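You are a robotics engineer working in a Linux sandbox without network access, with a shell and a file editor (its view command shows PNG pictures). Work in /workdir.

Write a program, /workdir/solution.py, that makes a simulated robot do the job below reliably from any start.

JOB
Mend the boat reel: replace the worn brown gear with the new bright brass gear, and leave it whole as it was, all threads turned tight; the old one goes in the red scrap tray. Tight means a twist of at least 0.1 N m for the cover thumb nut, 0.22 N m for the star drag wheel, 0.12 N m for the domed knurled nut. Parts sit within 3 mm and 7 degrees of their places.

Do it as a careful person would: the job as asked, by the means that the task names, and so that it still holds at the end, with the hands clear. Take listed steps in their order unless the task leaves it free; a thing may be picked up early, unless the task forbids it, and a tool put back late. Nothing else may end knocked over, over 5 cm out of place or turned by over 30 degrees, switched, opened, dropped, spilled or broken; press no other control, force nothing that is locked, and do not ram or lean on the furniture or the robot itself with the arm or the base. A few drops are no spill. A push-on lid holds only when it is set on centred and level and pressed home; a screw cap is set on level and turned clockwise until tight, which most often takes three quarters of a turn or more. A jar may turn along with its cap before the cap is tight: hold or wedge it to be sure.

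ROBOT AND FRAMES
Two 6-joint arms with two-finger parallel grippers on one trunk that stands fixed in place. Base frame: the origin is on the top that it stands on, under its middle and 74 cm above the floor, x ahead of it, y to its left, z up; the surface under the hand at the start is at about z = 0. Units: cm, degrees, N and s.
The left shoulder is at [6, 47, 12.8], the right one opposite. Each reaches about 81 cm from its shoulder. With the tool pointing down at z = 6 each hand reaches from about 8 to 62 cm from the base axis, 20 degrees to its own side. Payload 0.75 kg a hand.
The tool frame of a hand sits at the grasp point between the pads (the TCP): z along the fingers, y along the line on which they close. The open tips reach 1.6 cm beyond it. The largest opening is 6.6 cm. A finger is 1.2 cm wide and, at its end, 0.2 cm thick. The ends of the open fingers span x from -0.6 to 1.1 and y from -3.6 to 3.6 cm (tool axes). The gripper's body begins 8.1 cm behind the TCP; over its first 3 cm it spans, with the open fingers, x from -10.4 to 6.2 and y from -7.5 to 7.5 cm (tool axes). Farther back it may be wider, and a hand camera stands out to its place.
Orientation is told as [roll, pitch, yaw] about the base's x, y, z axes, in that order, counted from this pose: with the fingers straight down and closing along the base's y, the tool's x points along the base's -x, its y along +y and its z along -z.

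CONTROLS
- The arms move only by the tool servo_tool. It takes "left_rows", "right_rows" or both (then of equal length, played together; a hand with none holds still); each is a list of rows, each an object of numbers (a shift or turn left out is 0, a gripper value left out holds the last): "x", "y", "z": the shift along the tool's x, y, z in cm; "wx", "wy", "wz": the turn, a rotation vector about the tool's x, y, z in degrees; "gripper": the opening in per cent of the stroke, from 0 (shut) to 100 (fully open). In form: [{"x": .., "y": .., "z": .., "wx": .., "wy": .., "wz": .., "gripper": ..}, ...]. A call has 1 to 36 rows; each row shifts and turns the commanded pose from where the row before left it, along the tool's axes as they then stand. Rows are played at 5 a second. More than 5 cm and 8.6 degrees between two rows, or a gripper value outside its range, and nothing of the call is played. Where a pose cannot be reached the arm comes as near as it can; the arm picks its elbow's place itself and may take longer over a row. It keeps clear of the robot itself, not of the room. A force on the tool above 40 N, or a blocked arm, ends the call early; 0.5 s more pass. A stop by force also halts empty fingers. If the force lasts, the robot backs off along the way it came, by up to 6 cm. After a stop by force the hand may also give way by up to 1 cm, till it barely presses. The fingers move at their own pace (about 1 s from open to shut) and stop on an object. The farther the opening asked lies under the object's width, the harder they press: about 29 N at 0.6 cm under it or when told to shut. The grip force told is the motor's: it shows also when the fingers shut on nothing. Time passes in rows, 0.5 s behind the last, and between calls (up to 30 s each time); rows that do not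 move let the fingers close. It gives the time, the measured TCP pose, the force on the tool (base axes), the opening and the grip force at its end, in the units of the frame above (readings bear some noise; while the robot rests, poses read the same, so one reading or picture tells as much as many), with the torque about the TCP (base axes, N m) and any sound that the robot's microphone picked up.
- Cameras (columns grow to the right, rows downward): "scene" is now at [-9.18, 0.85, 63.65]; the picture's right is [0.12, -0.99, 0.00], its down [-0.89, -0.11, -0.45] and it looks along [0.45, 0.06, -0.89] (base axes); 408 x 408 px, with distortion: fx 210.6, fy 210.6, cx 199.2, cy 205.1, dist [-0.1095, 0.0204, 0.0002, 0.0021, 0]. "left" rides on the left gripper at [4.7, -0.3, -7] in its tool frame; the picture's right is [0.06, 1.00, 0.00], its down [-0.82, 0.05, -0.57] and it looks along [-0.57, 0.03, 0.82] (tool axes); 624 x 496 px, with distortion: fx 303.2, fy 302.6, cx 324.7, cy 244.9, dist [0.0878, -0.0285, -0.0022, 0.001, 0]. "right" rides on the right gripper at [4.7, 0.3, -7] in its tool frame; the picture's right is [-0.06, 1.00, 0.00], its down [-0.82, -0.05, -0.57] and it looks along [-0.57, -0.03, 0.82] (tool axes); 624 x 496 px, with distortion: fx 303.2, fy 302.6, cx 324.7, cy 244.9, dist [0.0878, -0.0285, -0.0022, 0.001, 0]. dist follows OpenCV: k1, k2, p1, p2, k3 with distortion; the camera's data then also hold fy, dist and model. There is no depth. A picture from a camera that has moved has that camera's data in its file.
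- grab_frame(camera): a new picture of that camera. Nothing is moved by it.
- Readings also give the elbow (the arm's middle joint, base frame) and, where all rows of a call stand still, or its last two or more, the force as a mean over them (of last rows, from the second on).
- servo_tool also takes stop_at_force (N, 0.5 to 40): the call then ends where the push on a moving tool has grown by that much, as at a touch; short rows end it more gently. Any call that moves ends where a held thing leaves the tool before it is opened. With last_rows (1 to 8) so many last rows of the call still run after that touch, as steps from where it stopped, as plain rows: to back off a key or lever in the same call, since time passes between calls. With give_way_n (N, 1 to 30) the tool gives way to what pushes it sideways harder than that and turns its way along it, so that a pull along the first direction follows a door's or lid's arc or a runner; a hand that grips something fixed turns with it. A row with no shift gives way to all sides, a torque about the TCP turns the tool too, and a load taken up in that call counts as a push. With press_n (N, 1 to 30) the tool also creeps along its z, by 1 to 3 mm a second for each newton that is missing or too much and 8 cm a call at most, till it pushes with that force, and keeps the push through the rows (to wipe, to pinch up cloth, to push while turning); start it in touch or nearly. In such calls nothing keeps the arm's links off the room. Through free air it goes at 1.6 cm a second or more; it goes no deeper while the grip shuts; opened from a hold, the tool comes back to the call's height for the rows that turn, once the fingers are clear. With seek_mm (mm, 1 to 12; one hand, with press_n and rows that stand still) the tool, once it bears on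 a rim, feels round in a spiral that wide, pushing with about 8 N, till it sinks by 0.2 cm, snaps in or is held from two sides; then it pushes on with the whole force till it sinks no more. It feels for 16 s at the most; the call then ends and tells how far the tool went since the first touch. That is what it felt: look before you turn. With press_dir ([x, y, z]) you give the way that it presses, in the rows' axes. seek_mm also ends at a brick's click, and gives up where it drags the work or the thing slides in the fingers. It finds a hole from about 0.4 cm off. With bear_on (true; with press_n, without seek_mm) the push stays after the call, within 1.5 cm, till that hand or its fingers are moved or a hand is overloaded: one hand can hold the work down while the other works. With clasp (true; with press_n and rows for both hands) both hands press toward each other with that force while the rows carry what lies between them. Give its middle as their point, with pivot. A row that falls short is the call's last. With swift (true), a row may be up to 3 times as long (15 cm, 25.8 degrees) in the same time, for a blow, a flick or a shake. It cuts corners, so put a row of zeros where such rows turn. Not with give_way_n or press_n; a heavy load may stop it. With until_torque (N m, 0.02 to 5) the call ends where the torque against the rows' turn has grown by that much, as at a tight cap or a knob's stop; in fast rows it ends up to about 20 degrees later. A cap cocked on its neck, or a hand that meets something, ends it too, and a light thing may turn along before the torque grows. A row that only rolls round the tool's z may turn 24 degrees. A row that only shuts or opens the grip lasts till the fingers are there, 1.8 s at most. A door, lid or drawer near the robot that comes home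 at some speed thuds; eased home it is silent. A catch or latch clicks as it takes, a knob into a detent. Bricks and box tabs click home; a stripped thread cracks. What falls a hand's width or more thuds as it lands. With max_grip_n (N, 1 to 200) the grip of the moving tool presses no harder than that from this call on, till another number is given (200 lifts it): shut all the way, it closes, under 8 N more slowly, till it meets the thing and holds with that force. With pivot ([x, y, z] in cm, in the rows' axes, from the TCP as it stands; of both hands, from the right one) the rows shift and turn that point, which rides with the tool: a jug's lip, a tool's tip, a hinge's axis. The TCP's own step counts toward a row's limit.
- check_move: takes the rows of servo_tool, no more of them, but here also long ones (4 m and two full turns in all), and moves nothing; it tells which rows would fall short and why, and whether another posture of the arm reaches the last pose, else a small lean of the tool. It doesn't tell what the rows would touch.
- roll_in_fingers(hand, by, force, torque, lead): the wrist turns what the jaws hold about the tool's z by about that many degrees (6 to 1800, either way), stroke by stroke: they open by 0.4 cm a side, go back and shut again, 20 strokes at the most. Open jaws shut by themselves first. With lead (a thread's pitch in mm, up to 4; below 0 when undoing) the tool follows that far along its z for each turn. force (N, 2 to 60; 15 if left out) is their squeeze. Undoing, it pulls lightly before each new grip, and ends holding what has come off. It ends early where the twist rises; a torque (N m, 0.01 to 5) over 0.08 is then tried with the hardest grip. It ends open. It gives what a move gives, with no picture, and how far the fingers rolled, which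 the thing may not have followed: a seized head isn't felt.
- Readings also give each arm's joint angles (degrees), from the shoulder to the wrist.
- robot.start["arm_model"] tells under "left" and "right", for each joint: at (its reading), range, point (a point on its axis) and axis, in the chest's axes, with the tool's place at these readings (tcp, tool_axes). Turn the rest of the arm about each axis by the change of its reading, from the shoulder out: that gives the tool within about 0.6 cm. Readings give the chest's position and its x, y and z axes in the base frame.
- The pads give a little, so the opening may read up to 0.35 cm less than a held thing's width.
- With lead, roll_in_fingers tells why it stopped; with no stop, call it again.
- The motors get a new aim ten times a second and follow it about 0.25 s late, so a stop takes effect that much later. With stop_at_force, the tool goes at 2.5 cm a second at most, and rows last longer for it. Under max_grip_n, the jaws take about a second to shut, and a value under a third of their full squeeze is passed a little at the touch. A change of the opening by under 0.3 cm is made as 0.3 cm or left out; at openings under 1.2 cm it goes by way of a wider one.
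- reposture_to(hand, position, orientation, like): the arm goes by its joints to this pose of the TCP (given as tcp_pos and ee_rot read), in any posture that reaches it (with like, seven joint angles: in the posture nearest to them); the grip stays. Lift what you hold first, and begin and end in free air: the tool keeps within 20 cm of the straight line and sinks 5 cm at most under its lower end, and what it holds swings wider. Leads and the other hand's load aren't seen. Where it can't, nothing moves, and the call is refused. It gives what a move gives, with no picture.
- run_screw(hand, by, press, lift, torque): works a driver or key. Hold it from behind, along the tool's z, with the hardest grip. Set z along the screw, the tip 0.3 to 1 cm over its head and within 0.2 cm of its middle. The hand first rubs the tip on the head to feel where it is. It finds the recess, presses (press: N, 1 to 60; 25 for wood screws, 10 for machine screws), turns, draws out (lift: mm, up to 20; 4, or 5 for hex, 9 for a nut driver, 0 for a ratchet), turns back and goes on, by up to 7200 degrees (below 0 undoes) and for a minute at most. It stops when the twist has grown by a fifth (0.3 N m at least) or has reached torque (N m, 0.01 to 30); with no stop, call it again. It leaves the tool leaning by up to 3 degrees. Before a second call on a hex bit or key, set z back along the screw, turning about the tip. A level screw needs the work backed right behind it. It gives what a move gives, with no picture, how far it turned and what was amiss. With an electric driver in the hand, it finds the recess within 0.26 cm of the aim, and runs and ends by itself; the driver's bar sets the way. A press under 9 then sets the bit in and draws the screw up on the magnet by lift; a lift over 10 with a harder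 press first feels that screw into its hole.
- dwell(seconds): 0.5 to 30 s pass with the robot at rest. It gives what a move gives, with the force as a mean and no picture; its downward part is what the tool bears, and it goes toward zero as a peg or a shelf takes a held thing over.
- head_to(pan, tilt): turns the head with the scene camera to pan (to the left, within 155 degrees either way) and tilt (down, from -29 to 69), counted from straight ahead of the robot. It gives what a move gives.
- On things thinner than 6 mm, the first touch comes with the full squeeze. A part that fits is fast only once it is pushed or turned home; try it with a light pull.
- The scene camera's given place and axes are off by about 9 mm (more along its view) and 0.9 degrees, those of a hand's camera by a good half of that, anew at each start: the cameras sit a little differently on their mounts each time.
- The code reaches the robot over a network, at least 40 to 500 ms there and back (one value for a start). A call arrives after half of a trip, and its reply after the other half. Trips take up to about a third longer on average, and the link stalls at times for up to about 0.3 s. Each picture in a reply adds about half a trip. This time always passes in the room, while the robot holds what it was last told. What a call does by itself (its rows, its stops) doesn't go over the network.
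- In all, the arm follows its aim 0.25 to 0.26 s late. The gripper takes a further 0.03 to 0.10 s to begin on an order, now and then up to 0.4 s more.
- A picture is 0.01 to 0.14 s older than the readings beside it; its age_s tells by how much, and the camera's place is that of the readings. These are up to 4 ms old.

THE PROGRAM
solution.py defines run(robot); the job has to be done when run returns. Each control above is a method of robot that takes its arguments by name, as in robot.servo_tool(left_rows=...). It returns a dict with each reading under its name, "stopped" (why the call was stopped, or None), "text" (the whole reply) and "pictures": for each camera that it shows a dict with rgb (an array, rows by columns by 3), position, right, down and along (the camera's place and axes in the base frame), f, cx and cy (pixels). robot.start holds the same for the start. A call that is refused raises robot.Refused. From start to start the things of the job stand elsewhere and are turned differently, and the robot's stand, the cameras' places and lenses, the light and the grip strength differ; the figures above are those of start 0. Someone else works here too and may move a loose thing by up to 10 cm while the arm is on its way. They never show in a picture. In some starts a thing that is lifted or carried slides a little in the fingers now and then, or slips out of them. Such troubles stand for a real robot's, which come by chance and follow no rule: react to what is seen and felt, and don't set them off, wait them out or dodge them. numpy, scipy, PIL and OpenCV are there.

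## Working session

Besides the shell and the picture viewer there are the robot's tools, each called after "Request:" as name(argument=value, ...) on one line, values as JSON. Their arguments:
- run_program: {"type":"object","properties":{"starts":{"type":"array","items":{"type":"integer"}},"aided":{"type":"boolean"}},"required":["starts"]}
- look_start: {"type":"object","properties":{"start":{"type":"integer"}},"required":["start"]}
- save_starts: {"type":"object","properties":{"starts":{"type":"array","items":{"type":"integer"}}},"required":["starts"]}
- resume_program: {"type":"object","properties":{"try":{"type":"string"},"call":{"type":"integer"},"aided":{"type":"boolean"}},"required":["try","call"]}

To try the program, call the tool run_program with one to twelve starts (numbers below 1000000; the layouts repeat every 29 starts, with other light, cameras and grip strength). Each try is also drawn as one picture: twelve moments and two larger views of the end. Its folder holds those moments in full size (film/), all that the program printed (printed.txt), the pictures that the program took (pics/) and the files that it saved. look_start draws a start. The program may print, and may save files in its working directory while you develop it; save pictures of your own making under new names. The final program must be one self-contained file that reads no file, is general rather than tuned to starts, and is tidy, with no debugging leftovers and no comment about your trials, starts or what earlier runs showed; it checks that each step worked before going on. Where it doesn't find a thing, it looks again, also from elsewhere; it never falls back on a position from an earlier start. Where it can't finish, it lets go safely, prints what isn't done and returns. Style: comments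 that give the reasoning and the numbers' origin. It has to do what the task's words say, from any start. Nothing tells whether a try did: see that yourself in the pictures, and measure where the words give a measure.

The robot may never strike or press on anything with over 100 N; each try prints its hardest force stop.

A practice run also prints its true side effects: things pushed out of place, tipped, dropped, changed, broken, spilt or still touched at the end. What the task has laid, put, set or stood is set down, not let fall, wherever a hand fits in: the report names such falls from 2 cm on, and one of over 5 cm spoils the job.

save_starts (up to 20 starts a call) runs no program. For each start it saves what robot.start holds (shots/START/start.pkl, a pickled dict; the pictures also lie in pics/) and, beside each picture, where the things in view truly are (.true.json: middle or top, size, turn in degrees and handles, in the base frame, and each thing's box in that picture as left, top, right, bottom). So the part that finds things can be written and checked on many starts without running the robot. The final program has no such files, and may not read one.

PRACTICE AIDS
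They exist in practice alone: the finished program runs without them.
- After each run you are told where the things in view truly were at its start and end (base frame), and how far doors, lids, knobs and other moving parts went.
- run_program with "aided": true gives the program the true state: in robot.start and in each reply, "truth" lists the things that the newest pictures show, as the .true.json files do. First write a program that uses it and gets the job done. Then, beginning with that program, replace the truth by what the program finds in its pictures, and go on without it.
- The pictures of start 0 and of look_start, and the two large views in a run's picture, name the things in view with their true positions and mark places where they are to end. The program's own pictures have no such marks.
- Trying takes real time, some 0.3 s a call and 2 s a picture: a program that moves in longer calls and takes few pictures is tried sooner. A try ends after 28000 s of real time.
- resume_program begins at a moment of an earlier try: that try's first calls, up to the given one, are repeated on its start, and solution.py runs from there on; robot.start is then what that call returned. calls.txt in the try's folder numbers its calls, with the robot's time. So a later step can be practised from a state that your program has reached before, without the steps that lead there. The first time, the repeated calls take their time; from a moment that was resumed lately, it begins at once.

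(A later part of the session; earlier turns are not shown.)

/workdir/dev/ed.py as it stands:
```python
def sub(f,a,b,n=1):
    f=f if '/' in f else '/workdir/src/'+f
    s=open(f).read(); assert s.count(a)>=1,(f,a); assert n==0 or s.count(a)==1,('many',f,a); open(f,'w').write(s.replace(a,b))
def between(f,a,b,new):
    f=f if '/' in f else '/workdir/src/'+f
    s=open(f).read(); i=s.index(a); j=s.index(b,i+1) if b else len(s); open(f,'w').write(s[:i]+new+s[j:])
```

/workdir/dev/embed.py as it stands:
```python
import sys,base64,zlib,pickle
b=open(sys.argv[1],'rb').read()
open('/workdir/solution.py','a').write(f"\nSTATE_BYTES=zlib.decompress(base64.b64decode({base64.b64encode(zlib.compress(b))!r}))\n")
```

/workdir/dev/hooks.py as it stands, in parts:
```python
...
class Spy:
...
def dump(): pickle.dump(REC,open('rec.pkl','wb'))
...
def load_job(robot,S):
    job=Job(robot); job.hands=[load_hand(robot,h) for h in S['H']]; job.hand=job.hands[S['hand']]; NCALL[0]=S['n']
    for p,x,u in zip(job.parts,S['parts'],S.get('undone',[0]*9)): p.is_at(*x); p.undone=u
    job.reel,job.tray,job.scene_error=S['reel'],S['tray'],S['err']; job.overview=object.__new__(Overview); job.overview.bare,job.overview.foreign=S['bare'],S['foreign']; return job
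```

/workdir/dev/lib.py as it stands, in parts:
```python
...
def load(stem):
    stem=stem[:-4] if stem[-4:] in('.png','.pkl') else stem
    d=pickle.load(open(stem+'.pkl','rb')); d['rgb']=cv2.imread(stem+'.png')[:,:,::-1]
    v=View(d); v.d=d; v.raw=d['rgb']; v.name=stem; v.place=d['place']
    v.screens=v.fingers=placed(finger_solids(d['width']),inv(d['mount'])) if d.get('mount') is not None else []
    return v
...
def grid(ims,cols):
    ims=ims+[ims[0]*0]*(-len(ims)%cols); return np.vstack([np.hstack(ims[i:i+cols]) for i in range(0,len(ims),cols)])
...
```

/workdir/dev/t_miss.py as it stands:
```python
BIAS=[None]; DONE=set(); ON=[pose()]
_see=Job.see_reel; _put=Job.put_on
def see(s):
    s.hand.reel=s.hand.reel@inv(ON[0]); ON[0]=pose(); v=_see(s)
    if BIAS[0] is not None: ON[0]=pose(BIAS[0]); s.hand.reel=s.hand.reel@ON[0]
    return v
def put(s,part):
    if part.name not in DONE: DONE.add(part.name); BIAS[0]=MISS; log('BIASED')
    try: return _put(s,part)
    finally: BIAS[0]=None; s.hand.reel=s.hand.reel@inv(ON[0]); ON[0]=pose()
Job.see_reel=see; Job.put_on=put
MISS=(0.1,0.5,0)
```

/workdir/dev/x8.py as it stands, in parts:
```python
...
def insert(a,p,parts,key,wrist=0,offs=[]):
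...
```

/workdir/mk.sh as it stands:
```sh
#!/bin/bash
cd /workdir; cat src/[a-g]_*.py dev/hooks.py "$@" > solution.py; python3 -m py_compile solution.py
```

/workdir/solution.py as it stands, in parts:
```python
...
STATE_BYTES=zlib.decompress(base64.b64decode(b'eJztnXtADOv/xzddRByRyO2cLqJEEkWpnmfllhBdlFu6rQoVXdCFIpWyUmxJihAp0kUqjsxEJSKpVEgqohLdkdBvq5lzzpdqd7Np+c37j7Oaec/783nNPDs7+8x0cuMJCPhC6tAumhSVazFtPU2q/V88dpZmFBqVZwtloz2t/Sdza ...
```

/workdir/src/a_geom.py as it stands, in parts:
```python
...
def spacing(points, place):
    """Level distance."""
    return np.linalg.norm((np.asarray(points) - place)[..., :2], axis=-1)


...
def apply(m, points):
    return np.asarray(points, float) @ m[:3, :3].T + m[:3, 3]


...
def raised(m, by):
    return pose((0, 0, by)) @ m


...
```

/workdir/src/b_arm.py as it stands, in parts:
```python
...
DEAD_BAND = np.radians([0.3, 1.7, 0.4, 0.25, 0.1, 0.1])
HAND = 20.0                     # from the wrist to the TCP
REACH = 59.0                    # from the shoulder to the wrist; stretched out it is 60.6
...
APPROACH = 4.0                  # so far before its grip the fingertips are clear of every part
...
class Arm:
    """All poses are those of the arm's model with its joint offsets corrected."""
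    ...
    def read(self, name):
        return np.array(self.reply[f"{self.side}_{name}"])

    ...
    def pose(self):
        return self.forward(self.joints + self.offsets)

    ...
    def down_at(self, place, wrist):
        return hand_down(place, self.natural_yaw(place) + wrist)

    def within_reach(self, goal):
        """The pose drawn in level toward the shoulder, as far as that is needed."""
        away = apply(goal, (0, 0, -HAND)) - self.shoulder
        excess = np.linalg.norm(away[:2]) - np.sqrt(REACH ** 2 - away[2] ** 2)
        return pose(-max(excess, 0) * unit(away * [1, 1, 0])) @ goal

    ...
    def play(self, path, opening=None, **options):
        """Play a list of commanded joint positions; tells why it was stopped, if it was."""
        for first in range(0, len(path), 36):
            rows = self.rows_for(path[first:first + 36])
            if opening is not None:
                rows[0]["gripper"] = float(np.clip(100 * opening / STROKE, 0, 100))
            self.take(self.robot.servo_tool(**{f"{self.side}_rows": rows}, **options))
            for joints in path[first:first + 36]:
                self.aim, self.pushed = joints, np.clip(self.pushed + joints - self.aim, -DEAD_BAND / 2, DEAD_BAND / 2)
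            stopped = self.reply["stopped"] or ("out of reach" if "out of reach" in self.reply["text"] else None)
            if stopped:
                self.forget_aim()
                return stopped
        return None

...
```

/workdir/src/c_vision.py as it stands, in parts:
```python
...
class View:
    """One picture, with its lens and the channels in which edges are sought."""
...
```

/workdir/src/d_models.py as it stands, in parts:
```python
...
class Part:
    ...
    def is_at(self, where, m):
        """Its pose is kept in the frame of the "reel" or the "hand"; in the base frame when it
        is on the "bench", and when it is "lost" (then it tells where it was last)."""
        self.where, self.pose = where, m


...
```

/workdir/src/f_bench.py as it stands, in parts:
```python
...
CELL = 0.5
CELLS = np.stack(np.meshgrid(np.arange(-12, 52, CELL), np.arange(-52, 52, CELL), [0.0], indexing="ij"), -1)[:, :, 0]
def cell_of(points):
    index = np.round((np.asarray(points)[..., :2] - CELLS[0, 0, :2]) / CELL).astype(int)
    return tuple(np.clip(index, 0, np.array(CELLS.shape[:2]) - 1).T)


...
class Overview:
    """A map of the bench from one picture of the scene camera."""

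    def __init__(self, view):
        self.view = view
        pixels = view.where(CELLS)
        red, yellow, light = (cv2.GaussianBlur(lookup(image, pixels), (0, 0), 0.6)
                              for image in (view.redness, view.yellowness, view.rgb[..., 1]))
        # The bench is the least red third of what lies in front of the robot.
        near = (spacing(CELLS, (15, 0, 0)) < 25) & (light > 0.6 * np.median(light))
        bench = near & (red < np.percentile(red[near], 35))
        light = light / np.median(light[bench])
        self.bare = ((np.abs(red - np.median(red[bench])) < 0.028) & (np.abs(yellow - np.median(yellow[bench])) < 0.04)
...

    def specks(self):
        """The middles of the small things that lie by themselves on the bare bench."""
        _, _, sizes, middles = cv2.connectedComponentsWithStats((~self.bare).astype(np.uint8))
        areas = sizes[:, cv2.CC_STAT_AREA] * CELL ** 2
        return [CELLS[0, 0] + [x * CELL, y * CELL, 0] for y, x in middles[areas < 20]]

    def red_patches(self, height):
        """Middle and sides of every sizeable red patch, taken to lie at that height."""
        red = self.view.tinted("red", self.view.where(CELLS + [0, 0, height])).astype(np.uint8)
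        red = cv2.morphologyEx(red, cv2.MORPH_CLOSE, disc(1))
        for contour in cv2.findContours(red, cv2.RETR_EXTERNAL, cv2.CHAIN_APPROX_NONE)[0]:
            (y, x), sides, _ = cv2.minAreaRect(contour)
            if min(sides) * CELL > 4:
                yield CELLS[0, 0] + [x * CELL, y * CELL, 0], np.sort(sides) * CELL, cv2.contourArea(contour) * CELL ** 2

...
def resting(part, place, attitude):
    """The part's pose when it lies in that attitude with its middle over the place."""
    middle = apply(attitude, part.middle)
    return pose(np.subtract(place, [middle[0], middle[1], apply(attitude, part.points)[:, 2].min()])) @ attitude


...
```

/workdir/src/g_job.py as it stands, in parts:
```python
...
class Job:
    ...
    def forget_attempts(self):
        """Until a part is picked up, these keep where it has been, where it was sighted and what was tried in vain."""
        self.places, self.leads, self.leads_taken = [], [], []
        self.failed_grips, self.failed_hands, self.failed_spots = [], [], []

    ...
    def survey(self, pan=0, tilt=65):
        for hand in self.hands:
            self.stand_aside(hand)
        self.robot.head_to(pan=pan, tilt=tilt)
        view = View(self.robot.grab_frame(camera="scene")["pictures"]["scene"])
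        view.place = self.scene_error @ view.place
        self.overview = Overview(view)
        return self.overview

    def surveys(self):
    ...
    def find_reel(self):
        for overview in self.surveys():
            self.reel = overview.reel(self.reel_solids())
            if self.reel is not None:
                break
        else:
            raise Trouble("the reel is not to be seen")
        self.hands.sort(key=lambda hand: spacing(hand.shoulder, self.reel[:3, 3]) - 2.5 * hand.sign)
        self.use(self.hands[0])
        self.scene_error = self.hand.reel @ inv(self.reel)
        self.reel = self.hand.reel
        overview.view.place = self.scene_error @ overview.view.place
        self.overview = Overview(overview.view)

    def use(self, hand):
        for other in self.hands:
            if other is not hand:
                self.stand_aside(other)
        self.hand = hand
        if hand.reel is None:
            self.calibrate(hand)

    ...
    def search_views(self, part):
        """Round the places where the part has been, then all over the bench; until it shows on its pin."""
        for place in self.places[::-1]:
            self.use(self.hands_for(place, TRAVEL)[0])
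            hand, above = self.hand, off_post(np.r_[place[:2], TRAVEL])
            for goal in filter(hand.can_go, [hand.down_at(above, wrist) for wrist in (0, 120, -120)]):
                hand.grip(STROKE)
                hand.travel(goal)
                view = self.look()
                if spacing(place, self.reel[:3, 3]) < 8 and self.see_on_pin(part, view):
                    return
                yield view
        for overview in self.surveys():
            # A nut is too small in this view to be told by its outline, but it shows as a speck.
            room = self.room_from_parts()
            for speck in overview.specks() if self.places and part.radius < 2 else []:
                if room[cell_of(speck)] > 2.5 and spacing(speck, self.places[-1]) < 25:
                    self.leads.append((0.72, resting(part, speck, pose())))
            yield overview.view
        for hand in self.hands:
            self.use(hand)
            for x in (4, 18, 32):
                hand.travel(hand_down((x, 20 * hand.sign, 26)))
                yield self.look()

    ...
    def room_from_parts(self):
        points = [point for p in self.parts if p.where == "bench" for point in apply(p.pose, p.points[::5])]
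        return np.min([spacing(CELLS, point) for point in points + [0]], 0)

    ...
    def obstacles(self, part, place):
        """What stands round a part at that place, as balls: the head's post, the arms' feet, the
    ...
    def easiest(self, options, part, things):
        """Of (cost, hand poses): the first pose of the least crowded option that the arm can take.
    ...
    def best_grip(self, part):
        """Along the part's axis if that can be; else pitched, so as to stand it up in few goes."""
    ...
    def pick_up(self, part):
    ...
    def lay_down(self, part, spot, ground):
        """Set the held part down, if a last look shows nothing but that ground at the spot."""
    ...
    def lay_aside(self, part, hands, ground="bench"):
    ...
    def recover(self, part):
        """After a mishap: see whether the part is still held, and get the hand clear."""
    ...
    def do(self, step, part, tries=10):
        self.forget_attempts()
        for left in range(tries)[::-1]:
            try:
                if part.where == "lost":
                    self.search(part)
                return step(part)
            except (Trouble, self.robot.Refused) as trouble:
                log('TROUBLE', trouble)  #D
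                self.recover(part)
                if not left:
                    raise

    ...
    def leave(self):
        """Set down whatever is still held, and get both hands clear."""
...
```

```bash
cd /workdir && cat dev/lib.py dev/ed.py; ls runs/082_start2120 | grep state; grep CHECKPOINT runs/082_start21*/log.txt | grep "POINT 9"; ls shots | head
```

```text
import glob,pickle,os,sys
for f in sorted(glob.glob('/workdir/src/[a-g]_*.py')): exec(compile(open(f).read(),f,'exec'))
np.set_printoptions(precision=2,suppress=True,linewidth=200)
def load(stem):
    stem=stem[:-4] if stem[-4:] in('.png','.pkl') else stem
    d=pickle.load(open(stem+'.pkl','rb')); d['rgb']=cv2.imread(stem+'.png')[:,:,::-1]
    v=View(d); v.d=d; v.raw=d['rgb']; v.name=stem; v.place=d['place']
    v.screens=v.fingers=placed(finger_solids(d['width']),inv(d['mount'])) if d.get('mount') is not None else []
    return v
def d6(M): return np.r_[M[:3,3],np.degrees(rotvec(M))]
def draw(v,f,box=160,sc=2,label=''):
    im=cv2.resize(v.raw[...,::-1],None,fx=sc,fy=sc,interpolation=cv2.INTER_CUBIC)
    uv=v.pixel(apply(f.m,f.outline.points)); good=f.good if len(getattr(f,'good',[]))==len(uv) else np.zeros(len(uv))
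    for p,g in zip(uv,good): cv2.circle(im,tuple(np.round((p+.5)*sc-.5).astype(int).tolist()),1,(0,255,0) if g else (255,0,255),-1)
    c=np.round(((uv.min(0)+uv.max(0))/2 if len(uv) else v.centre)*sc).astype(int); b=box; im=np.pad(im,((b,b),(b,b),(0,0)))[c[1]:c[1]+2*b,c[0]:c[0]+2*b].copy()
    cv2.putText(im,f"{v.name[-4:]} {f.quality:.2f} {label}",(4,2*b-6),0,.45,(0,255,255),1); return im
def grid(ims,cols):
    ims=ims+[ims[0]*0]*(-len(ims)%cols); return np.vstack([np.hstack(ims[i:i+cols]) for i in range(0,len(ims),cols)])
def bundle(obs,model,p,sig={},radii=(6,4,3,2,2,2),minq=.3):
    "obs: dicts v,m,exp,doubt,screens"
    p=dict(p); p0=dict(p); K=[k for k in p if sig.get(k,.2)>0]
    for r in radii:
        H=np.diag([1/sig.get(k,.2)**2 for k in K]); g=H@np.array([p[k]-p0[k] for k in K])
        S=model(p); dE=[np.vstack([s.samples for s in model({**p,k:p[k]+1e-3})])[:,:3] for k in K]
        for o in obs:
            v=o['v']; f=o['f']=Fit(v,o['m'],S,o['screens'],o['exp'],o['doubt'],radii=(r,r)); M=o['m']=f.m
            if f.quality<minq*(r<4) or len(f.outline.points)<12: continue
            X=f.outline.points; tg,n,w=f.outline.matches(M,r); uv=v.pixel(apply(M,X)); e=((uv-tg)*n).sum(1); W=.25*w/(1+(e/(.4*r))**2)**2
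            Jp=np.stack([((v.pixel(apply(M@from_six(d*1e-4),X))-uv)*n).sum(1)*1e4 for d in np.eye(6)],1)
            Jm=np.stack([((v.pixel(apply(M,d[f.outline.index]))-uv)*n).sum(1)*1e3 for d in dE],1)
            P=np.diag(np.r_[o['doubt'][:3],np.radians(o['doubt'][3:])]**-2.)
            rhs=Jp.T@(W[:,None]*np.c_[Jm,e]); rhs[:,-1]+=P@to_six(inv(o['exp'])@M)
            A=np.linalg.solve(Jp.T@(W[:,None]*Jp)+P,rhs); B=Jm.T@(W[:,None]*(np.c_[Jm,e]-Jp@A))
            H+=B[:,:-1]; g+=B[:,-1]
        for k,d in zip(K,np.linalg.solve(H,g)): p[k]-=d
    print(len(obs),'q',np.mean([o['f'].quality for o in obs]).round(2),'dict('+','.join(f'{k}={v:.2f}' for k,v in p.items())+')')
    return p
def sub(f,a,b,n=1):
    f=f if '/' in f else '/workdir/src/'+f
    s=open(f).read(); assert s.count(a)>=1,(f,a); assert n==0 or s.count(a)==1,('many',f,a); open(f,'w').write(s.replace(a,b))
def between(f,a,b,new):
    f=f if '/' in f else '/workdir/src/'+f
    s=open(f).read(); i=s.index(a); j=s.index(b,i+1) if b else len(s); open(f,'w').write(s[:i]+new+s[j:])
state_0.pkl
state_1.pkl
state_10.pkl
state_11.pkl
state_12.pkl
state_13.pkl
state_14.pkl
state_15.pkl
state_16.pkl
state_17.pkl
state_2.pkl
state_3.pkl
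state_4.pkl
state_5.pkl
state_6.pkl
state_7.pkl
state_8.pkl
state_9.pkl
runs/082_start2117/log.txt:[605] CHECKPOINT 9 t 821.2
runs/082_start2120/log.txt:[626] CHECKPOINT 9 t 909.9
runs/082_start2122/log.txt:[556] CHECKPOINT 9 t 849.5
runs/082_start2126/log.txt:[622] CHECKPOINT 9 t 835.9
0
1
10
11
12
13
14
15
16
17
```

```bash
cd /workdir && python3 - <<'E'
import sys; sys.path.insert(0,'dev')
from ed import *
sub('b_arm.py','''            stopped = self.reply["stopped"] or ("out of reach" if "out of reach" in self.reply["text"] else None)
''','''            astray = "out of reach" in self.reply["text"] or np.abs(self.aim - self.joints).max() > GIVE
            stopped = self.reply["stopped"] or ("out of reach" if astray else None)
''')
sub('b_arm.py','''HAND = 20.0 ''','''GIVE = np.radians(15)           # twice what a joint gives under the heaviest load of this job
HAND = 20.0 ''')
E
cat > dev/f6.py <<'E'
exec(open('/workdir/dev/lib.py').read())
exec(open('/workdir/dev/hooks.py').read())
LAST=[None]
def log(*a): LAST[0]=a
class R: start=pickle.load(open('/workdir/shots/0/start.pkl','rb'))
job=load_job(R,pickle.load(open(sys.argv[1],'rb')))
Arm.can_go=lambda s,g:True
part=job.parts[int(sys.argv[2])]; print(part.name,part.pose[:3,3],[ (p.name[:6],p.pose[:2,3]) for p in job.parts if p.where=='bench'])
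job.hand=job.hands[0]; m0=part.pose.copy()
ys=np.arange(6,42,2)*job.hand.sign
print('    ',' '.join(f'{y:4d}' for y in ys))
for x in range(-8,20,2):
    row=[]
    for y in ys:
        part.pose=m0.copy(); part.pose[:2,3]=x,y; middle=apply(part.pose,part.middle); hand=job.hand
        try:
            opts=[(h/2+abs(w)/60,[raised(hand.within_reach(hand.down_at(middle+[0,0,h+APPROACH],w)),-APPROACH)]) for h in (8,12,16,20) for w in range(-120,121,30)]
            job.easiest(opts,part,job.obstacles(part,middle)); a=' '
        except NoRoom: a='L'
        try: job.best_grip(part); b=f'{LAST[0][1]:3.0f}'
        except NoRoom: b='  X'
        row.append(b+a)
    print(f'{x:4d}',' '.join(row))
E
python3 dev/f6.py runs/083_start2120/state_11.pkl 4
```

```text
far thumb nut [ 8.07 26.14 -0.01] [('domed ', array([12.07, 13.81])), ('handle', array([ 3.09, 15.82])), ('star d', array([11.46, 19.69])), ('spacer', array([13.48, 27.04])), ('far th', array([ 8.07, 26.14])), ('worn g', array([21.68, 18.84]))]
        6    8   10   12   14   16   18   20   22   24   26   28   30   32   34   36   38   40
  -8  11L   9    3    1    1    1    1    1    1    1    1    1    0    0    1    1    2    6 
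  -6  12L   9    3    1    0    0    0    0    0    0    1    1    1    1    0    1    9   10 
  -4  15L   9    5    1    0    0    1    1    1    2    4    9    7    2    3    9    9   13 
  -2  18L  15   10    3    0    0    2    0    0    7   11   12   11   10   11    9   14   43 
   0  35   20   18   11    9    2    3    2    2   11   12   20   21   12   11   11   39    X 
   2  27   20   15   11   14   13   11    6    7   10   12   20   17   16   11   17   65    X 
   4  17   11   10    7   13   14    7   13   12   10   11   12   10   14   10   29    X    X 
   6  10    4    1    1    1    4   13   14    9    5    5    4   10   12   10   38    X    XL
   8   3    1    0    1    0    2    4    8    9    4    2    1    2   10   10   29    X    X 
  10   2    0    2    3    6    8    8   19   10    5    7    2    1    6    9   18    X    X 
  12   8    3    2   13   15   10   16   21   14    4   11    9    1    1    9   13   50    X 
  14  12   11    8    9   10   15   17   15   15   11   14   10    3    0   10   21   56    X 
  16  25   22   18   13   12   13   13   14   15   10    9    6    1    2   14   28   50   54 
  18  34   27   18   16   22   21   20   16   15   12    8    5    1    1    5   25   38   44 
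```

```bash
cd /workdir && cat > dev/t_moved.py <<'E'
def run(robot):
    robot=Spy(robot); S=pickle.loads(STATE_BYTES); job=load_job(robot,S); rng=np.random.default_rng(SEED)
    job.survey()
    for idx,target in CASES:
        part=job.parts[idx]; hand=job.hands[0]; job.use(hand)
        if part.where!='bench': continue
        try:
            job.forget_attempts(); old=part.pose.copy(); job.pick_up(part)
            room=np.minimum(cv2.distanceTransform((job.overview.bare|(spacing(CELLS,old[:3,3])<3)).astype(np.uint8),cv2.DIST_L2,5)*CELL,job.room_from_parts())
            for k in range(300):
                a=rng.uniform(0,6.28); spot=np.r_[target,0.] if target and not k else old[:3,3]*[1,1,0]+rng.uniform(5,10)*np.array([np.cos(a),np.sin(a),0])
                if (target and not k) or room[cell_of(spot)]>min(part.radius,3)+0.8:
                    try:
                        if job.lay_down(part,spot,'anything'): break
                    except NoRoom: pass
            log('=== MOVED',part.name,old[:3,3],'->',part.pose[:3,3]); part.is_at('bench',old); n=NCALL[0]
            job.do(job.remove,part); log('=== RECOVERED',part.name,NCALL[0]-n)
        except (Trouble,robot.Refused) as e:
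            log('=== FAILED',part.name,e); job.recover(part)
            if part.where=='hand': job.lay_aside(part,[job.hand])
    dump()
E
echo 'SEED=1; CASES=[(4,(9.4,34.4)),(5,None),(3,None),(4,None),(0,None),(5,(-3,8)),(3,None),(2,None),(4,None),(5,None)]' > /tmp/c.py; ./mk.sh dev/t_moved.py /tmp/c.py; python3 dev/embed.py runs/082_start2120/state_9.pkl
```

```text
(no output)
```

Request:
resume_program(try="082_start2120", call=626, aided=true)

```text
start 2120: the program ran to its end; ended at 2159 s after 897 calls; force stops 0; side effects: none; picture: runs/085_start2120/film.png
truly, at the start (base frame, cm): bright brass gear middle [20.4, -16.9, 1.6], turned -31.0 degrees; gear case cover middle [22.0, 1.0, 9.9], turned -90.0 degrees; twin knob handle middle [22.0, -0.3, 15.6], turned -90.0 degrees; cover thumb nut middle [24.1, 3.8, 11.3], turned -90.0 degrees; cover thumb nut middle [19.9, 3.8, 11.3], turned -90.0 degrees; star drag wheel middle [22.0, -0.5, 13.2], turned -90.0 degrees; domed knurled nut middle [22.0, -0.3, 15.3], turned -90.0 degrees; red scrap tray top [21.3, 18.0, 0.4], turned -90.0 degrees; red scrap tray middle [21.3, 18.0, 1.1], turned -90.0 degrees; yellow parts board middle [22.9, -22.3, 0.9], turned -91.0 degrees; leaflet middle [53.4, 1.3, 13.3], turned -92.0 degrees; surf reel spool middle [30.8, 38.8, 3.0], turned -90.0 degrees; clutch hood middle [20.3, 38.5, 1.7], turned -90.0 degrees; white parts board middle [27.2, 45.0, 0.8], turned -90.0 degrees
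truly, at the end (base frame, cm): bright brass gear middle [22.0, -0.3, 9.6], turned -24.0 degrees; gear case cover middle [0.2, 26.7, 1.5], turned 165.0 degrees; white spacer sleeve middle [9.8, 26.4, 1.2], turned 125.0 degrees; twin knob handle middle [3.3, 15.7, 1.7], turned -110.0 degrees; cover thumb nut middle [12.4, 16.5, 0.7], turned 38.0 degrees; cover thumb nut middle [15.9, 28.9, 0.7], turned -53.0 degrees; star drag wheel middle [-2.2, 15.1, 0.5], turned 93.0 degrees; domed knurled nut middle [7.8, 12.5, 0.8], turned -120.0 degrees; worn brown gear middle [22.0, 18.9, 1.2], turned -93.0 degrees; red scrap tray top [21.3, 18.0, 0.4], turned -90.0 degrees; clutch hood middle [20.3, 38.5, 1.7], turned -90.0 degrees; red scrap tray middle [21.3, 18.0, 1.1], turned -90.0 degrees; roller clutch middle [19.8, 46.2, 1.6], turned -90.0 degrees; surf reel spool middle [30.8, 38.8, 3.0], turned -90.0 degrees; white parts board middle [27.2, 45.0, 0.8], turned -90.0 degrees; pinion bearing middle [19.8, 52.8, 1.6], turned -90.0 degrees
```

```bash
cd /workdir && grep -E "===|TROUBLE|search|heard|force on" runs/085_start2120/log.txt | cut -c1-190
```

```text
[657] === MOVED far thumb nut [ 8.07 26.14 -0.01] -> [ 6.89 33.12 -0.01]
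[661] TROUBLE the far thumb nut is not where it was
[667] search far thumb nut p0667 [(0.39, array([16.17,  8.93,  2.52]), 180)] TRUE [7.1, 33.0, 0.7] y-5 t0 [-1.2, 19.1, 0.7] y-76 t0
[671] search far thumb nut p0671 [(0.63, array([ 6.92, 32.88,  0.41]), 0)] TRUE [7.1, 33.0, 0.7] y-5 t0 [-1.2, 19.1, 0.7] y-76 t0
[675] search far thumb nut p0675 [(0.65, array([ 7.13, 32.82,  0.41]), 0)] TRUE [7.1, 33.0, 0.7] y-5 t0 [-1.2, 19.1, 0.7] y-76 t0
[678] search far thumb nut scene [(0.72, array([ 7.56, 35.06,  0.01]), 0)] TRUE [7.1, 33.0, 0.7] y-5 t0 [-1.2, 19.1, 0.7] y-76 t0
[747] === RECOVERED far thumb nut 90
[782] === MOVED near thumb nut [-1.43 19.25 -0.04] -> [-2.61 11.97 -0.02]
[786] TROUBLE the near thumb nut is not where it was
[792] search near thumb nut p0792 [(0.67, array([-2.53, 11.96,  0.41]), 0)] TRUE [21.6, 30.4, 0.7] y17 t0 [-2.3, 11.9, 0.7] y22 t0
[796] search near thumb nut p0796 [(0.75, array([-2.66, 12.04,  0.41]), 0)] TRUE [21.6, 30.4, 0.7] y17 t0 [-2.3, 11.9, 0.7] y22 t0
[803] TROUBLE the near thumb nut is not where it was
[809] search near thumb nut p0809 [(0.89, array([-1.27, 20.24,  0.41]), 0)] TRUE [21.6, 30.4, 0.7] y17 t0 [-1.2, 20.2, 0.7] y26 t0
[843] === RECOVERED near thumb nut 61
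[879] === MOVED spacer sleeve [13.48 27.04 -0.02] -> [12.66 32.87 -0.03]
[883] TROUBLE the spacer sleeve is not where it was
[889] search spacer sleeve p0889 [(0.7, array([15.39, -2.45,  1.3 ]), 90)] TRUE [12.9, 32.8, 1.2] y162 t0
[893] search spacer sleeve p0893 [(0.82, array([12.74, 32.59,  0.41]), 0)] TRUE [12.9, 32.8, 1.2] y162 t0
[925] === RECOVERED spacer sleeve 46
[959] === MOVED far thumb nut [21.32 30.44 -0.02] -> [14.99 31.88 -0.02]
[963] TROUBLE the far thumb nut is not where it was
[969] search far thumb nut p0969 [(0.42, array([14.59, 20.29,  1.41]), 90)] TRUE [15.3, 31.8, 0.7] y64 t0 [27.3, 30.3, 0.7] y45 t0
[973] search far thumb nut p0973 [(0.75, array([15.05, 31.7 ,  0.41]), 0)] TRUE [15.3, 31.8, 0.7] y64 t0 [27.3, 30.3, 0.7] y45 t0
[1009] === RECOVERED far thumb nut 50
[1047] === MOVED domed nut [12.07 13.81  0.06] -> [10.31  4.82  0.07]
[1051] TROUBLE the domed nut is not where it was
[1057] search domed nut p1057 [(0.9, array([10.4 ,  5.03,  0.46]), 0)] TRUE [10.7, 4.9, 0.8] y-95 t0
[1099] === RECOVERED domed nut 52
[1120] === FAILED near thumb nut the left arm was stopped on its way (out of reach)
[1168] === MOVED spacer sleeve [ 9.51 26.45 -0.03] -> [11.39 34.35 -0.04]
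[1172] TROUBLE the spacer sleeve is not where it was
[1178] search spacer sleeve p1178 [(0.53, array([23.62,  7.95,  9.3 ]), 90)] TRUE [11.6, 34.2, 1.2] y151 t0
[1182] search spacer sleeve p1182 [(0.85, array([11.34, 33.99,  0.41]), 0)] TRUE [11.6, 34.2, 1.2] y151 t0
[1251] === RECOVERED spacer sleeve 83
[1270] === MOVED star drag wheel [11.46 19.69 -0.07] -> [-0.44  0.01  1.62]
[1303] === RECOVERED star drag wheel 33
[1339] === MOVED far thumb nut [20.99 30.01 -0.01] -> [15.87 36.35  0.49]
[1343] TROUBLE the far thumb nut is not where it was
[1349] search far thumb nut p1349 [(0.37, array([14.55, 18.15,  1.41]), 90)] TRUE [16.1, 36.1, 0.9] y87 t22 [27.1, 30.2, 0.7] y48 t0
[1353] search far thumb nut p1353 [(0.7, array([16.83, 38.34,  1.41]), 90)] TRUE [16.1, 36.1, 0.9] y87 t22 [27.1, 30.2, 0.7] y48 t0
[1357] search far thumb nut p1357 [(0.7, array([16.83, 38.34,  1.41]), 90)] TRUE [16.1, 36.1, 0.9] y87 t22 [27.1, 30.2, 0.7] y48 t0
[1360] search far thumb nut scene [(0.7, array([16.83, 38.34,  1.41]), 90)] TRUE [16.1, 36.1, 0.9] y87 t22 [27.1, 30.2, 0.7] y48 t0
[1431] === RECOVERED far thumb nut 92
[1469] === MOVED near thumb nut [26.85 30.13 -0.01] -> [31.76 21.72 -0.02]
[1473] TROUBLE the near thumb nut is not where it was
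[1479] search near thumb nut p1479 [(0.66, array([31.69, 21.88,  0.41]), 0)] TRUE [12.4, 16.5, 0.7] y38 t0 [32.1, 21.9, 0.7] y-21 t0
[1483] search near thumb nut p1483 [(0.66, array([31.69, 21.88,  0.41]), 0)] TRUE [12.4, 16.5, 0.7] y38 t0 [32.1, 21.9, 0.7] y-21 t0
[1487] search near thumb nut p1487 [(0.66, array([31.74, 21.78,  0.41]), 0)] TRUE [12.4, 16.5, 0.7] y38 t0 [32.1, 21.9, 0.7] y-21 t0
[1490] search near thumb nut scene [(0.72, array([34.  , 22.64,  0.01]), 0)] TRUE [12.4, 16.5, 0.7] y38 t0 [32.1, 21.9, 0.7] y-21 t0
[1523] === RECOVERED near thumb nut 54
```

```bash
cd /workdir && awk -F'[][]' '($2>=678&&$2<=747)||($2>=1099&&$2<=1140)||($2>=1251&&$2<=1303)||($2>=1360&&$2<=1431)' runs/085_start2120/log.txt | cut -c1-230
```

```text
[678] search far thumb nut scene [(0.72, array([ 7.56, 35.06,  0.01]), 0)] TRUE [7.1, 33.0, 0.7] y-5 t0 [-1.2, 19.1, 0.7] y-76 t0
[680] easiest 8.6 0 0
[682] onbench p0682 far thumb nut 0.63 0.0 [ 7.01 33.04  0.68] lean 0 TRUE [7.1, 33.0, 0.7] y-5 t0 [-1.2, 19.1, 0.7] y-76 t0
[683] easiest 13.9 30 -13
[685] onbench p0685 far thumb nut 0.7 0.0 [ 6.96 33.11  0.67] lean 0 TRUE [7.1, 33.0, 0.7] y-5 t0 [-1.2, 19.1, 0.7] y-76 t0
[686] easiest 14.1 30 0
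[696] picked far thumb nut 1.87 [-0.07  0.01  0.01  0.06 -0.8   0.19] skew 29
[697] spot far thumb nut [21.5 30.5  0. ] 1.9
[698] easiest 0.3 29 -15
[700] inhand p0700 far thumb nut 0.78 [ 0.01 -0.02 -0.01  0.12 -0.03  0.  ]
[711] laid far thumb nut [21.53 30.53 -0.02 -0.14  0.03 28.39]
[712] onbench p0712 far thumb nut 0.72 0.0 [21.52 30.58  0.66] lean 0 TRUE [21.8, 30.6, 0.7] y19 t0 [-1.2, 19.1, 0.7] y-76 t0
[714] easiest 4.1 0 0
[716] onbench p0716 far thumb nut 0.63 0.0 [21.5  30.59  0.67] lean 0 TRUE [21.8, 30.6, 0.7] y19 t0 [-1.2, 19.1, 0.7] y-76 t0
[717] easiest 0.5 0 -58
[719] onbench p0719 far thumb nut 0.65 0.0 [21.49 30.56  0.67] lean 0 TRUE [21.8, 30.6, 0.7] y19 t0 [-1.2, 19.1, 0.7] y-76 t0
[720] easiest 0.2 0 -61
[732] picked far thumb nut 1.87 [-0.   -0.11 -0.02  0.33  0.41  0.01] skew 0
[733] spot far thumb nut [21.5 30.   0. ] 1.3
[734] easiest 0.2 1 -60
[736] inhand p0736 far thumb nut 0.7 [-0.03 -0.11 -0.2  -0.44 -0.23 -0.  ]
[746] laid far thumb nut [21.28 30.25 -0.19  0.28  0.15 -2.91]
[747] onbench p0747 far thumb nut 0.63 0.0 [21.32 30.44  0.66] lean 0 TRUE [21.6, 30.4, 0.7] y17 t0 [-1.2, 19.1, 0.7] y-76 t0
[747] === RECOVERED far thumb nut 90
[1099] onbench p1099 domed nut 0.58 0.0 [ 7.4  12.59  0.77] lean 0 TRUE [7.8, 12.5, 0.8] y-120 t0
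[1099] === RECOVERED domed nut 52
[1101] easiest 4.6 0 0
[1103] onbench p1103 near thumb nut 0.64 0.0 [26.98 30.18  0.67] lean 0 TRUE [21.3, 30.0, 0.7] y38 t0 [27.3, 30.3, 0.7] y45 t0
[1104] easiest 0.6 0 -55
[1106] onbench p1106 near thumb nut 0.62 0.0 [27.05 30.12  0.64] lean 0 TRUE [21.3, 30.0, 0.7] y38 t0 [27.3, 30.3, 0.7] y45 t0
[1107] easiest 0.3 0 -59
[1117] picked near thumb nut 1.87 [ 0.02  0.01 -0.1  -0.61 -0.04 -0.25] skew 0
[1119] easiest 52.1 1 -120
[1120]    >> servo_tool {} left hand out of reach, approached as far as the arm can: row 32 (row 32: the arm would meet the robot's body; short by 0.4 cm and 0.0 degrees)
[1120] === FAILED near thumb nut the left arm was stopped on its way (out of reach)
[1121]    >> servo_tool {} left hand out of reach, approached as far as the arm can: row 1 (row 1: the arm would meet the robot's body; short by 1.4 cm and 1.0 degrees)
[1121] spot near thumb nut [27. 30.  0.] 1.3
[1122] easiest 0.7 1 -60
[1124] inhand p1124 near thumb nut 0.76 [ 0.04  0.01 -0.05 -0.22 -0.08 -0.  ]
[1134] laid near thumb nut [26.82 29.95 -0.08  0.09 -0.07  5.6 ]
[1135] onbench p1135 near thumb nut 0.64 0.0 [26.85 30.13  0.67] lean 0 TRUE [21.3, 30.0, 0.7] y38 t0 [27.1, 30.2, 0.7] y48 t0
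[1137] easiest 4.4 0 0
[1139] onbench p1139 spacer sleeve 0.64 0.0 [ 9.52 26.43  1.19] lean 0 TRUE [9.7, 26.3, 1.2] y140 t0
[1140] easiest 0.0 0 0
[1251] onbench p1251 spacer sleeve 0.6 0.0 [ 9.56 26.54  1.17] lean 0 TRUE [9.8, 26.4, 1.2] y125 t0
[1251] === RECOVERED spacer sleeve 83
[1253] easiest 4.1 0 0
[1255] onbench p1255 star drag wheel 0.52 0.0 [11.58 19.84  0.45] lean 0 TRUE [11.8, 19.9, 0.5] y76 t0
[1256] easiest 6.0 0 46
[1258] onbench p1258 star drag wheel 0.63 0.0 [11.55 19.84  0.54] lean 0 TRUE [11.8, 19.9, 0.5] y76 t0
[1259] easiest 5.3 0 46
[1269] picked star drag wheel 5.47 [ 0.    0.06 -0.01  0.41 -0.58  0.33] skew -1
[1270] === MOVED star drag wheel [11.46 19.69 -0.07] -> [-0.44  0.01  1.62]
[1272] easiest 4.3 0 0
[1274] onbench p1274 star drag wheel 0.55 0.0 [12.02 20.06  0.41] lean 0 TRUE [12.2, 20.1, 0.5] y79 t0
[1275] easiest 0.6 0 48
[1277] onbench p1277 star drag wheel 0.68 0.0 [11.95 20.11  0.54] lean 0 TRUE [12.2, 20.1, 0.5] y79 t0
[1278] easiest 0.2 0 49
[1287] picked star drag wheel 5.47 [ 0.1   0.1  -0.    0.06  0.03  0.46] skew 0
[1288] spot star drag wheel [-2.5 15.   0. ] 0.5
[1289] easiest 1.5 0 91
[1291] inhand p1291 star drag wheel 0.91 [-0.02  0.01 -0.03  0.11  0.34 -1.1 ]
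[1298] blocked 12 0.14 -0.14
[1302] laid star drag wheel [  -2.44   14.85    0.09   -0.52   -1.84 -176.31]
[1303] onbench p1303 star drag wheel 0.66 0.0 [-2.42 15.14  0.54] lean 0 TRUE [-2.2, 15.1, 0.5] y93 t0
[1303] === RECOVERED star drag wheel 33
[1360] search far thumb nut scene [(0.7, array([16.83, 38.34,  1.41]), 90)] TRUE [16.1, 36.1, 0.9] y87 t22 [27.1, 30.2, 0.7] y48 t0
[1362] easiest 8.1 0 0
[1364] onbench p1364 far thumb nut 0.57 0.0 [15.7  36.11  0.68] lean 0 TRUE [16.1, 36.1, 0.9] y87 t22 [27.1, 30.2, 0.7] y48 t0
[1365] easiest 32.0 30 -28
[1367] onbench p1367 far thumb nut 0.61 0.0 [15.94 36.05  1.09] lean 20 TRUE [16.1, 36.1, 0.9] y87 t22 [27.1, 30.2, 0.7] y48 t0
[1368] easiest 35.0 27 25
[1370] onbench p1370 far thumb nut 0.64 0.0 [15.85 36.09  0.92] lean 20 TRUE [16.1, 36.1, 0.9] y87 t22 [27.1, 30.2, 0.7] y48 t0
[1371] easiest 35.4 14 10
[1373] onbench p1373 far thumb nut 0.68 0.0 [15.97 36.07  0.83] lean 23 TRUE [16.1, 36.1, 0.9] y87 t22 [27.1, 30.2, 0.7] y48 t0
[1374] easiest 33.7 18 10
[1383] picked far thumb nut 1.87 [ 0.02  0.29 -0.   -0.62 -0.79 -0.06] skew 29
[1384] spot far thumb nut [16.  30.5  0. ] 2.293781381574739
[1385] easiest 0.3 29 0
[1387] inhand p1387 far thumb nut 0.83 [-0.36  0.36  0.01  2.08  1.57  0.02]
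[1398] laid far thumb nut [ 15.99  30.49  -0.     0.17   0.04 -13.63]
[1399] onbench p1399 far thumb nut 0.69 0.0 [16.19 30.42  0.66] lean 0 TRUE [16.4, 30.4, 0.7] y49 t0 [27.1, 30.2, 0.7] y48 t0
[1401] easiest 4.0 0 0
[1403] onbench p1403 far thumb nut 0.65 0.0 [16.22 30.43  0.67] lean 0 TRUE [16.4, 30.4, 0.7] y49 t0 [27.1, 30.2, 0.7] y48 t0
[1404] easiest 0.2 0 -29
[1406] onbench p1406 far thumb nut 0.67 0.0 [16.2  30.4   0.66] lean 0 TRUE [16.4, 30.4, 0.7] y49 t0 [27.1, 30.2, 0.7] y48 t0
[1407] easiest 0.1 0 -25
[1416] picked far thumb nut 1.87 [ 0.11  0.    0.14 -0.1   0.17 -0.22] skew 0
[1417] spot far thumb nut [12.  16.5  0. ] 1.2984498977661132
[1418] easiest 0.2 0 -15
[1420] inhand p1420 far thumb nut 0.79 [ 0.03 -0.1  -0.2  -0.69 -0.25  0.  ]
[1430] laid far thumb nut [ 12.03  16.43  -0.12  -1.42  -0.39 -19.28]
[1431] onbench p1431 far thumb nut 0.64 0.0 [12.07 16.58  0.66] lean 0 TRUE [12.4, 16.5, 0.7] y38 t0 [27.1, 30.2, 0.7] y48 t0
[1431] === RECOVERED far thumb nut 92
```

```bash
cd /workdir && python3 - <<'E'
import sys; sys.path.insert(0,'dev')
from ed import *
sub('g_job.py','''            except (Trouble, self.robot.Refused) as trouble:
                log('TROUBLE', trouble)  #D
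''','''            except Exception:       # Trouble, a refused call, or a fit that broke down on an odd picture
                log('TROUBLE', why())  #D
''')
E
cat >> dev/hooks.py <<'E'
def why():
    import sys,traceback; e=sys.exc_info()[1]
    return e if isinstance(e,Trouble) else 'UNEXPECTED '+traceback.format_exc()
E
cat > dev/t_quit.py <<'E'
def run(robot):
    robot=Spy(robot); S=pickle.loads(STATE_BYTES); job=load_job(robot,S)
    for idx in (6,5,1):
        DONE.clear(); part=job.parts[idx]
        try: job.do(job.mount,part,1)
        except Exception as e: log('=== GAVE UP',e)
        job.leave(); log('=== LEFT',part.where,part.pose[:3,3],job.hand.width)
    dump()
E
./mk.sh dev/t_miss.py dev/t_quit.py; python3 dev/embed.py runs/082_start2120/state_9.pkl; rm -rf backup/src_085; cp -r src backup/src_085
```

```text
(no output)
```

Request:
resume_program(try="082_start2120", call=626, aided=true)

```text
start 2120: the program ran to its end; ended at 1211 s after 245 calls; force stops 0; side effects: none; picture: runs/086_start2120/film.png
truly, at the start (base frame, cm): bright brass gear middle [20.4, -16.9, 1.6], turned -31.0 degrees; gear case cover middle [22.0, 1.0, 9.9], turned -90.0 degrees; twin knob handle middle [22.0, -0.3, 15.6], turned -90.0 degrees; cover thumb nut middle [24.1, 3.8, 11.3], turned -90.0 degrees; cover thumb nut middle [19.9, 3.8, 11.3], turned -90.0 degrees; star drag wheel middle [22.0, -0.5, 13.2], turned -90.0 degrees; domed knurled nut middle [22.0, -0.3, 15.3], turned -90.0 degrees; red scrap tray top [21.3, 18.0, 0.4], turned -90.0 degrees; red scrap tray middle [21.3, 18.0, 1.1], turned -90.0 degrees; yellow parts board middle [22.9, -22.3, 0.9], turned -91.0 degrees; leaflet middle [53.4, 1.3, 13.3], turned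 -92.0 degrees; surf reel spool middle [30.8, 38.8, 3.0], turned -90.0 degrees; clutch hood middle [20.3, 38.5, 1.7], turned -90.0 degrees; white parts board middle [27.2, 45.0, 0.8], turned -90.0 degrees
truly, at the end (base frame, cm): bright brass gear middle [22.0, -0.3, 9.6], turned -24.0 degrees; gear case cover middle [28.4, 30.6, 1.9], turned 99.0 degrees; white spacer sleeve middle [13.7, 27.0, 1.2], turned -85.0 degrees; twin knob handle middle [10.4, 6.9, 1.7], turned -53.0 degrees; cover thumb nut middle [8.3, 26.1, 0.7], turned -69.0 degrees; cover thumb nut middle [21.3, 30.1, 0.7], turned 67.0 degrees; star drag wheel middle [11.8, 19.9, 0.5], turned 76.0 degrees; domed knurled nut middle [12.5, 13.8, 0.8], turned -63.0 degrees; worn brown gear middle [22.0, 18.9, 1.2], turned -93.0 degrees; red scrap tray top [21.3, 18.0, 0.4], turned -90.0 degrees; surf reel spool middle [30.8, 38.8, 3.0], turned -90.0 degrees; surf reel rotor middle [30.6, 50.5, 3.7], turned -90.0 degrees; clutch hood middle [20.3, 38.5, 1.7], turned -90.0 degrees; white parts board middle [27.2, 45.0, 0.8], turned -90.0 degrees; roller clutch middle [19.8, 46.2, 1.6], turned -90.0 degrees; pinion bearing middle [19.8, 52.8, 1.6], turned -90.0 degrees
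```

```bash
cd /workdir && grep -E "===|TROUBLE|search|heard|force on|laid|lowered" runs/086_start2120/log.txt | cut -c1-190
```

```text
[671] lowered cover [-0.17  0.15  3.14 -0.1  -0.01 -0.32] [-3.6  7.8 -8.5] 
[674] TROUBLE the cover has swung round in the fingers
[675] === GAVE UP the cover has swung round in the fingers
[691] laid cover [  27.93   31.74    0.29    0.71   -0.8  -171.66]
[693] === LEFT bench [27.94 31.86  0.34] 6.59
[737] lowered near thumb nut [ -0.07   0.17   0.77  -0.18  -0.27 -50.  ] [-0.8  5.2 -4.8] 
[743] TROUBLE the thread of the near thumb nut has not caught
[744] === GAVE UP the thread of the near thumb nut has not caught
[759] laid near thumb nut [ 20.93  30.02  -0.09  -0.1    0.22 146.3 ]
[761] === LEFT bench [21.05 30.15 -0.01] 3.06
[796] lowered handle [-0.15  0.26  2.74 -0.49 -0.07 16.86] [-5.1 18.3 -7.1] 
[807] lowered handle [ 0.04 -0.01  1.75  0.3   0.11 16.87] [-1.3  4.4 -1.1] 
[819] lowered handle [ 0.12  0.07  2.19  0.11 -0.08 16.95] [-4.5 13.7 -5.3] 
[827] lowered handle [-0.06 -0.01  1.81  0.    0.02 16.87] [ 2.2 -6.4  7. ] 
[836] lowered handle [-0.01  0.15  1.82  0.24 -0.04 17.07] [ 1.5 -5.8  8.9] 
[849] lowered handle [-0.08 -0.08  1.88 -0.4   0.07 16.89] [-6.4 19.8 -8.1] 
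[849] TROUBLE the handle does not go onto its pin
[850] === GAVE UP the handle does not go onto its pin
[869] laid handle [10.05  6.84  0.17 -0.49  0.15 36.08]
[871] === LEFT bench [10.07  6.94  0.04] 2.88
```

```bash
cd /workdir && awk -F'[][]' '($2>=660&&$2<=695)' runs/086_start2120/log.txt | cut -c1-230; cat dev/mont.py; ls runs/086_start2120 | grep "^p06[6-9].*png"
```

```text
[670] blocked 13 0.52 -0.18
[671] lowered cover [-0.17  0.15  3.14 -0.1  -0.01 -0.32] [-3.6  7.8 -8.5] 
[674] inhand p0674 cover 0.85 [ 0.03  0.29 -0.25 10.33  0.11  1.07]
[674] reel p0674 0.87 [ 0.03 -0.01 -0.04  0.04  0.03  0.05]
[674] TROUBLE the cover has swung round in the fingers
[675] === GAVE UP the cover has swung round in the fingers
[675] spot cover [28.  30.5  0. ] 0.26797953247239903
[676] easiest 1.5 13 -45
[678] inhand p0678 cover 0.75 [ 0.01 -0.02  0.02 -0.3  -0.5  -0.04]
[687] blocked 14 0.2 -0.36
[691] laid cover [  27.93   31.74    0.29    0.71   -0.8  -171.66]
[692] onbench p0692 cover 0.79 0.0 [28.14 30.48  1.69] lean 5 TRUE [28.4, 30.6, 1.9] y99 t7
[693] === LEFT bench [27.94 31.86  0.34] 6.59
[695] easiest 4.1 0 0
import sys,cv2,numpy as np
# usage: mont.py out cols scale files...
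out,cols,sc=sys.argv[1],int(sys.argv[2]),float(sys.argv[3]); fs=sys.argv[4:]
ims=[]
for f in fs:
    im=cv2.imread(f); im=cv2.resize(im,None,fx=sc,fy=sc,interpolation=cv2.INTER_AREA if sc<1 else cv2.INTER_CUBIC)
    cv2.putText(im,f.split('/')[-1][:-4],(4,im.shape[0]-6),0,0.45,(0,255,255),1); ims.append(im)
h=max(i.shape[0] for i in ims); w=max(i.shape[1] for i in ims)
rows=(len(ims)+cols-1)//cols
M=np.zeros((rows*h,cols*w,3),np.uint8)
for k,im in enumerate(ims): M[k//cols*h:k//cols*h+im.shape[0],k%cols*w:k%cols*w+im.shape[1]]=im
cv2.imwrite(out,M)
p0674.png
p0678.png
p0692.png
p0697.png
```

```bash
cd /workdir && python3 dev/mont.py m.png 2 1 runs/086_start2120/p0678.png runs/086_start2120/p0692.png
```

```text
(no output)
```

View /workdir/m.png

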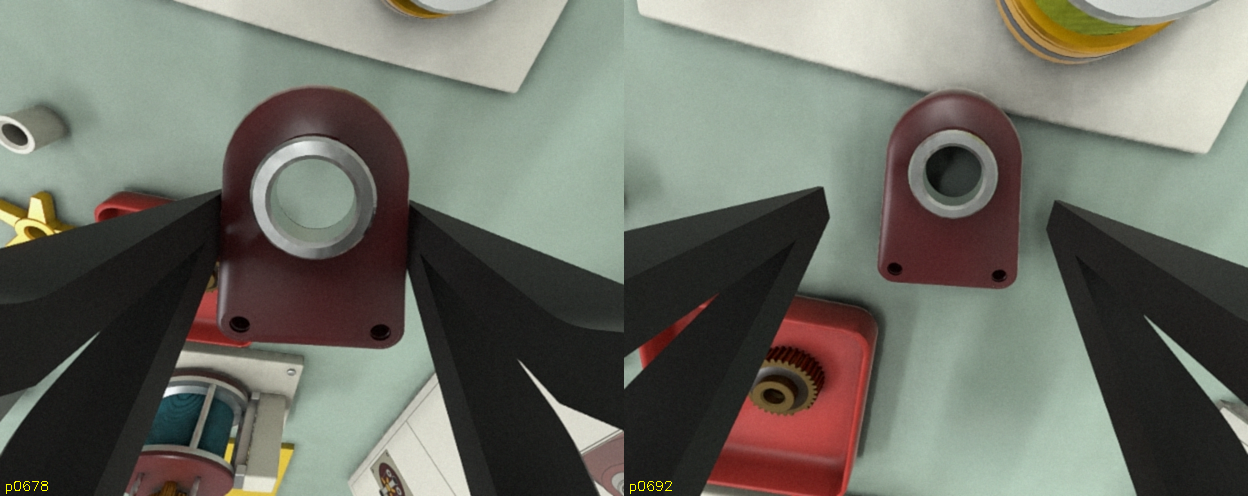

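```bash
cd /workdir && python3 - <<'E'
import sys; sys.path.insert(0,'dev')
from ed import *
sub('f_bench.py','''    """A map of the bench from one picture of the scene camera."""

    def __init__(self, view):
''','''    """A map of the bench from one picture of the scene camera; `known` marks the cells round the job's parts."""

    def __init__(self, view, known):
''')
between('f_bench.py','''
    def specks(self):''','''
    def red_patches''','''        # The job's parts (the cover fills 50 square cm) are left off the map, for they will not stay.
        # Any other speck may be one that was lost.
        _, patches, sizes, middles = cv2.connectedComponentsWithStats((~self.bare).astype(np.uint8))
        areas, middles = sizes[:, cv2.CC_STAT_AREA] * CELL ** 2, tuple(np.round(middles).astype(int).T[::-1])
        self.bare |= (known[middles] & (areas < 70))[patches]
        self.specks = CELLS[middles][~known[middles] & (areas < 20)]
''')
sub('g_job.py','''        self.overview = Overview(view)
        return self.overview
''','''        return self.map_from(view)

    def map_from(self, view):
        self.overview = Overview(view, self.room_from_parts() < 2.5)       # the map is up to 2 cm off
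        return self.overview
''')
sub('g_job.py','''        self.overview = Overview(overview.view)
''','''        self.map_from(overview.view)
''')
sub('g_job.py','''            room = self.room_from_parts()
            for speck in overview.specks() if self.places and part.radius < 2 else []:
                if room[cell_of(speck)] > 2.5 and spacing(speck, self.places[-1]) < 25:
                    self.leads.append((0.72, resting(part, speck, pose())))
''','''            if self.places and part.radius < 2:
                near = overview.specks[spacing(overview.specks, self.places[-1]) < 25]
                self.leads += [(0.72, resting(part, speck, pose())) for speck in near]
''')
E
cat > dev/f7.py <<'E'
exec(open('/workdir/dev/lib.py').read())
exec(open('/workdir/dev/hooks.py').read())
import json
class R: start=pickle.load(open('/workdir/shots/0/start.pkl','rb'))
ims=[]
for run in sorted(sum((glob.glob(f'runs/{r}_start*') for r in sys.argv[1:]),[])):
    job=load_job(R,pickle.load(open(run+'/state_8.pkl','rb'))); n=NCALL[0]
    fs=sorted(glob.glob(run+'/pics/*_scene.png'),key=lambda f:int(os.path.basename(f).split('_')[0]))
    f=fs[min(2,len(fs)-1)]
    d=json.load(open(f[:-4]+'.json')); d['rgb']=cv2.imread(f)[:,:,::-1]; v=View(d); v.place=job.scene_error@v.place
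    o0=Overview(v,np.zeros(CELLS.shape[:2],bool)); o=job.map_from(v)
    im=np.dstack([o0.bare*200,o.bare*200,o0.bare*200]).astype(np.uint8)
    for s in o.specks: im[cell_of(s)]=(0,0,255)
    for p in job.parts:
        if p.where=='bench': im[cell_of(apply(p.pose,p.middle))]=(255,0,0)
    ims.append(cv2.resize(im[::-1,::-1],None,fx=2,fy=2,interpolation=0))
cv2.imwrite('m.png',grid(ims,3))
E
python3 dev/f7.py 082 079
```

```text
(no output)
```

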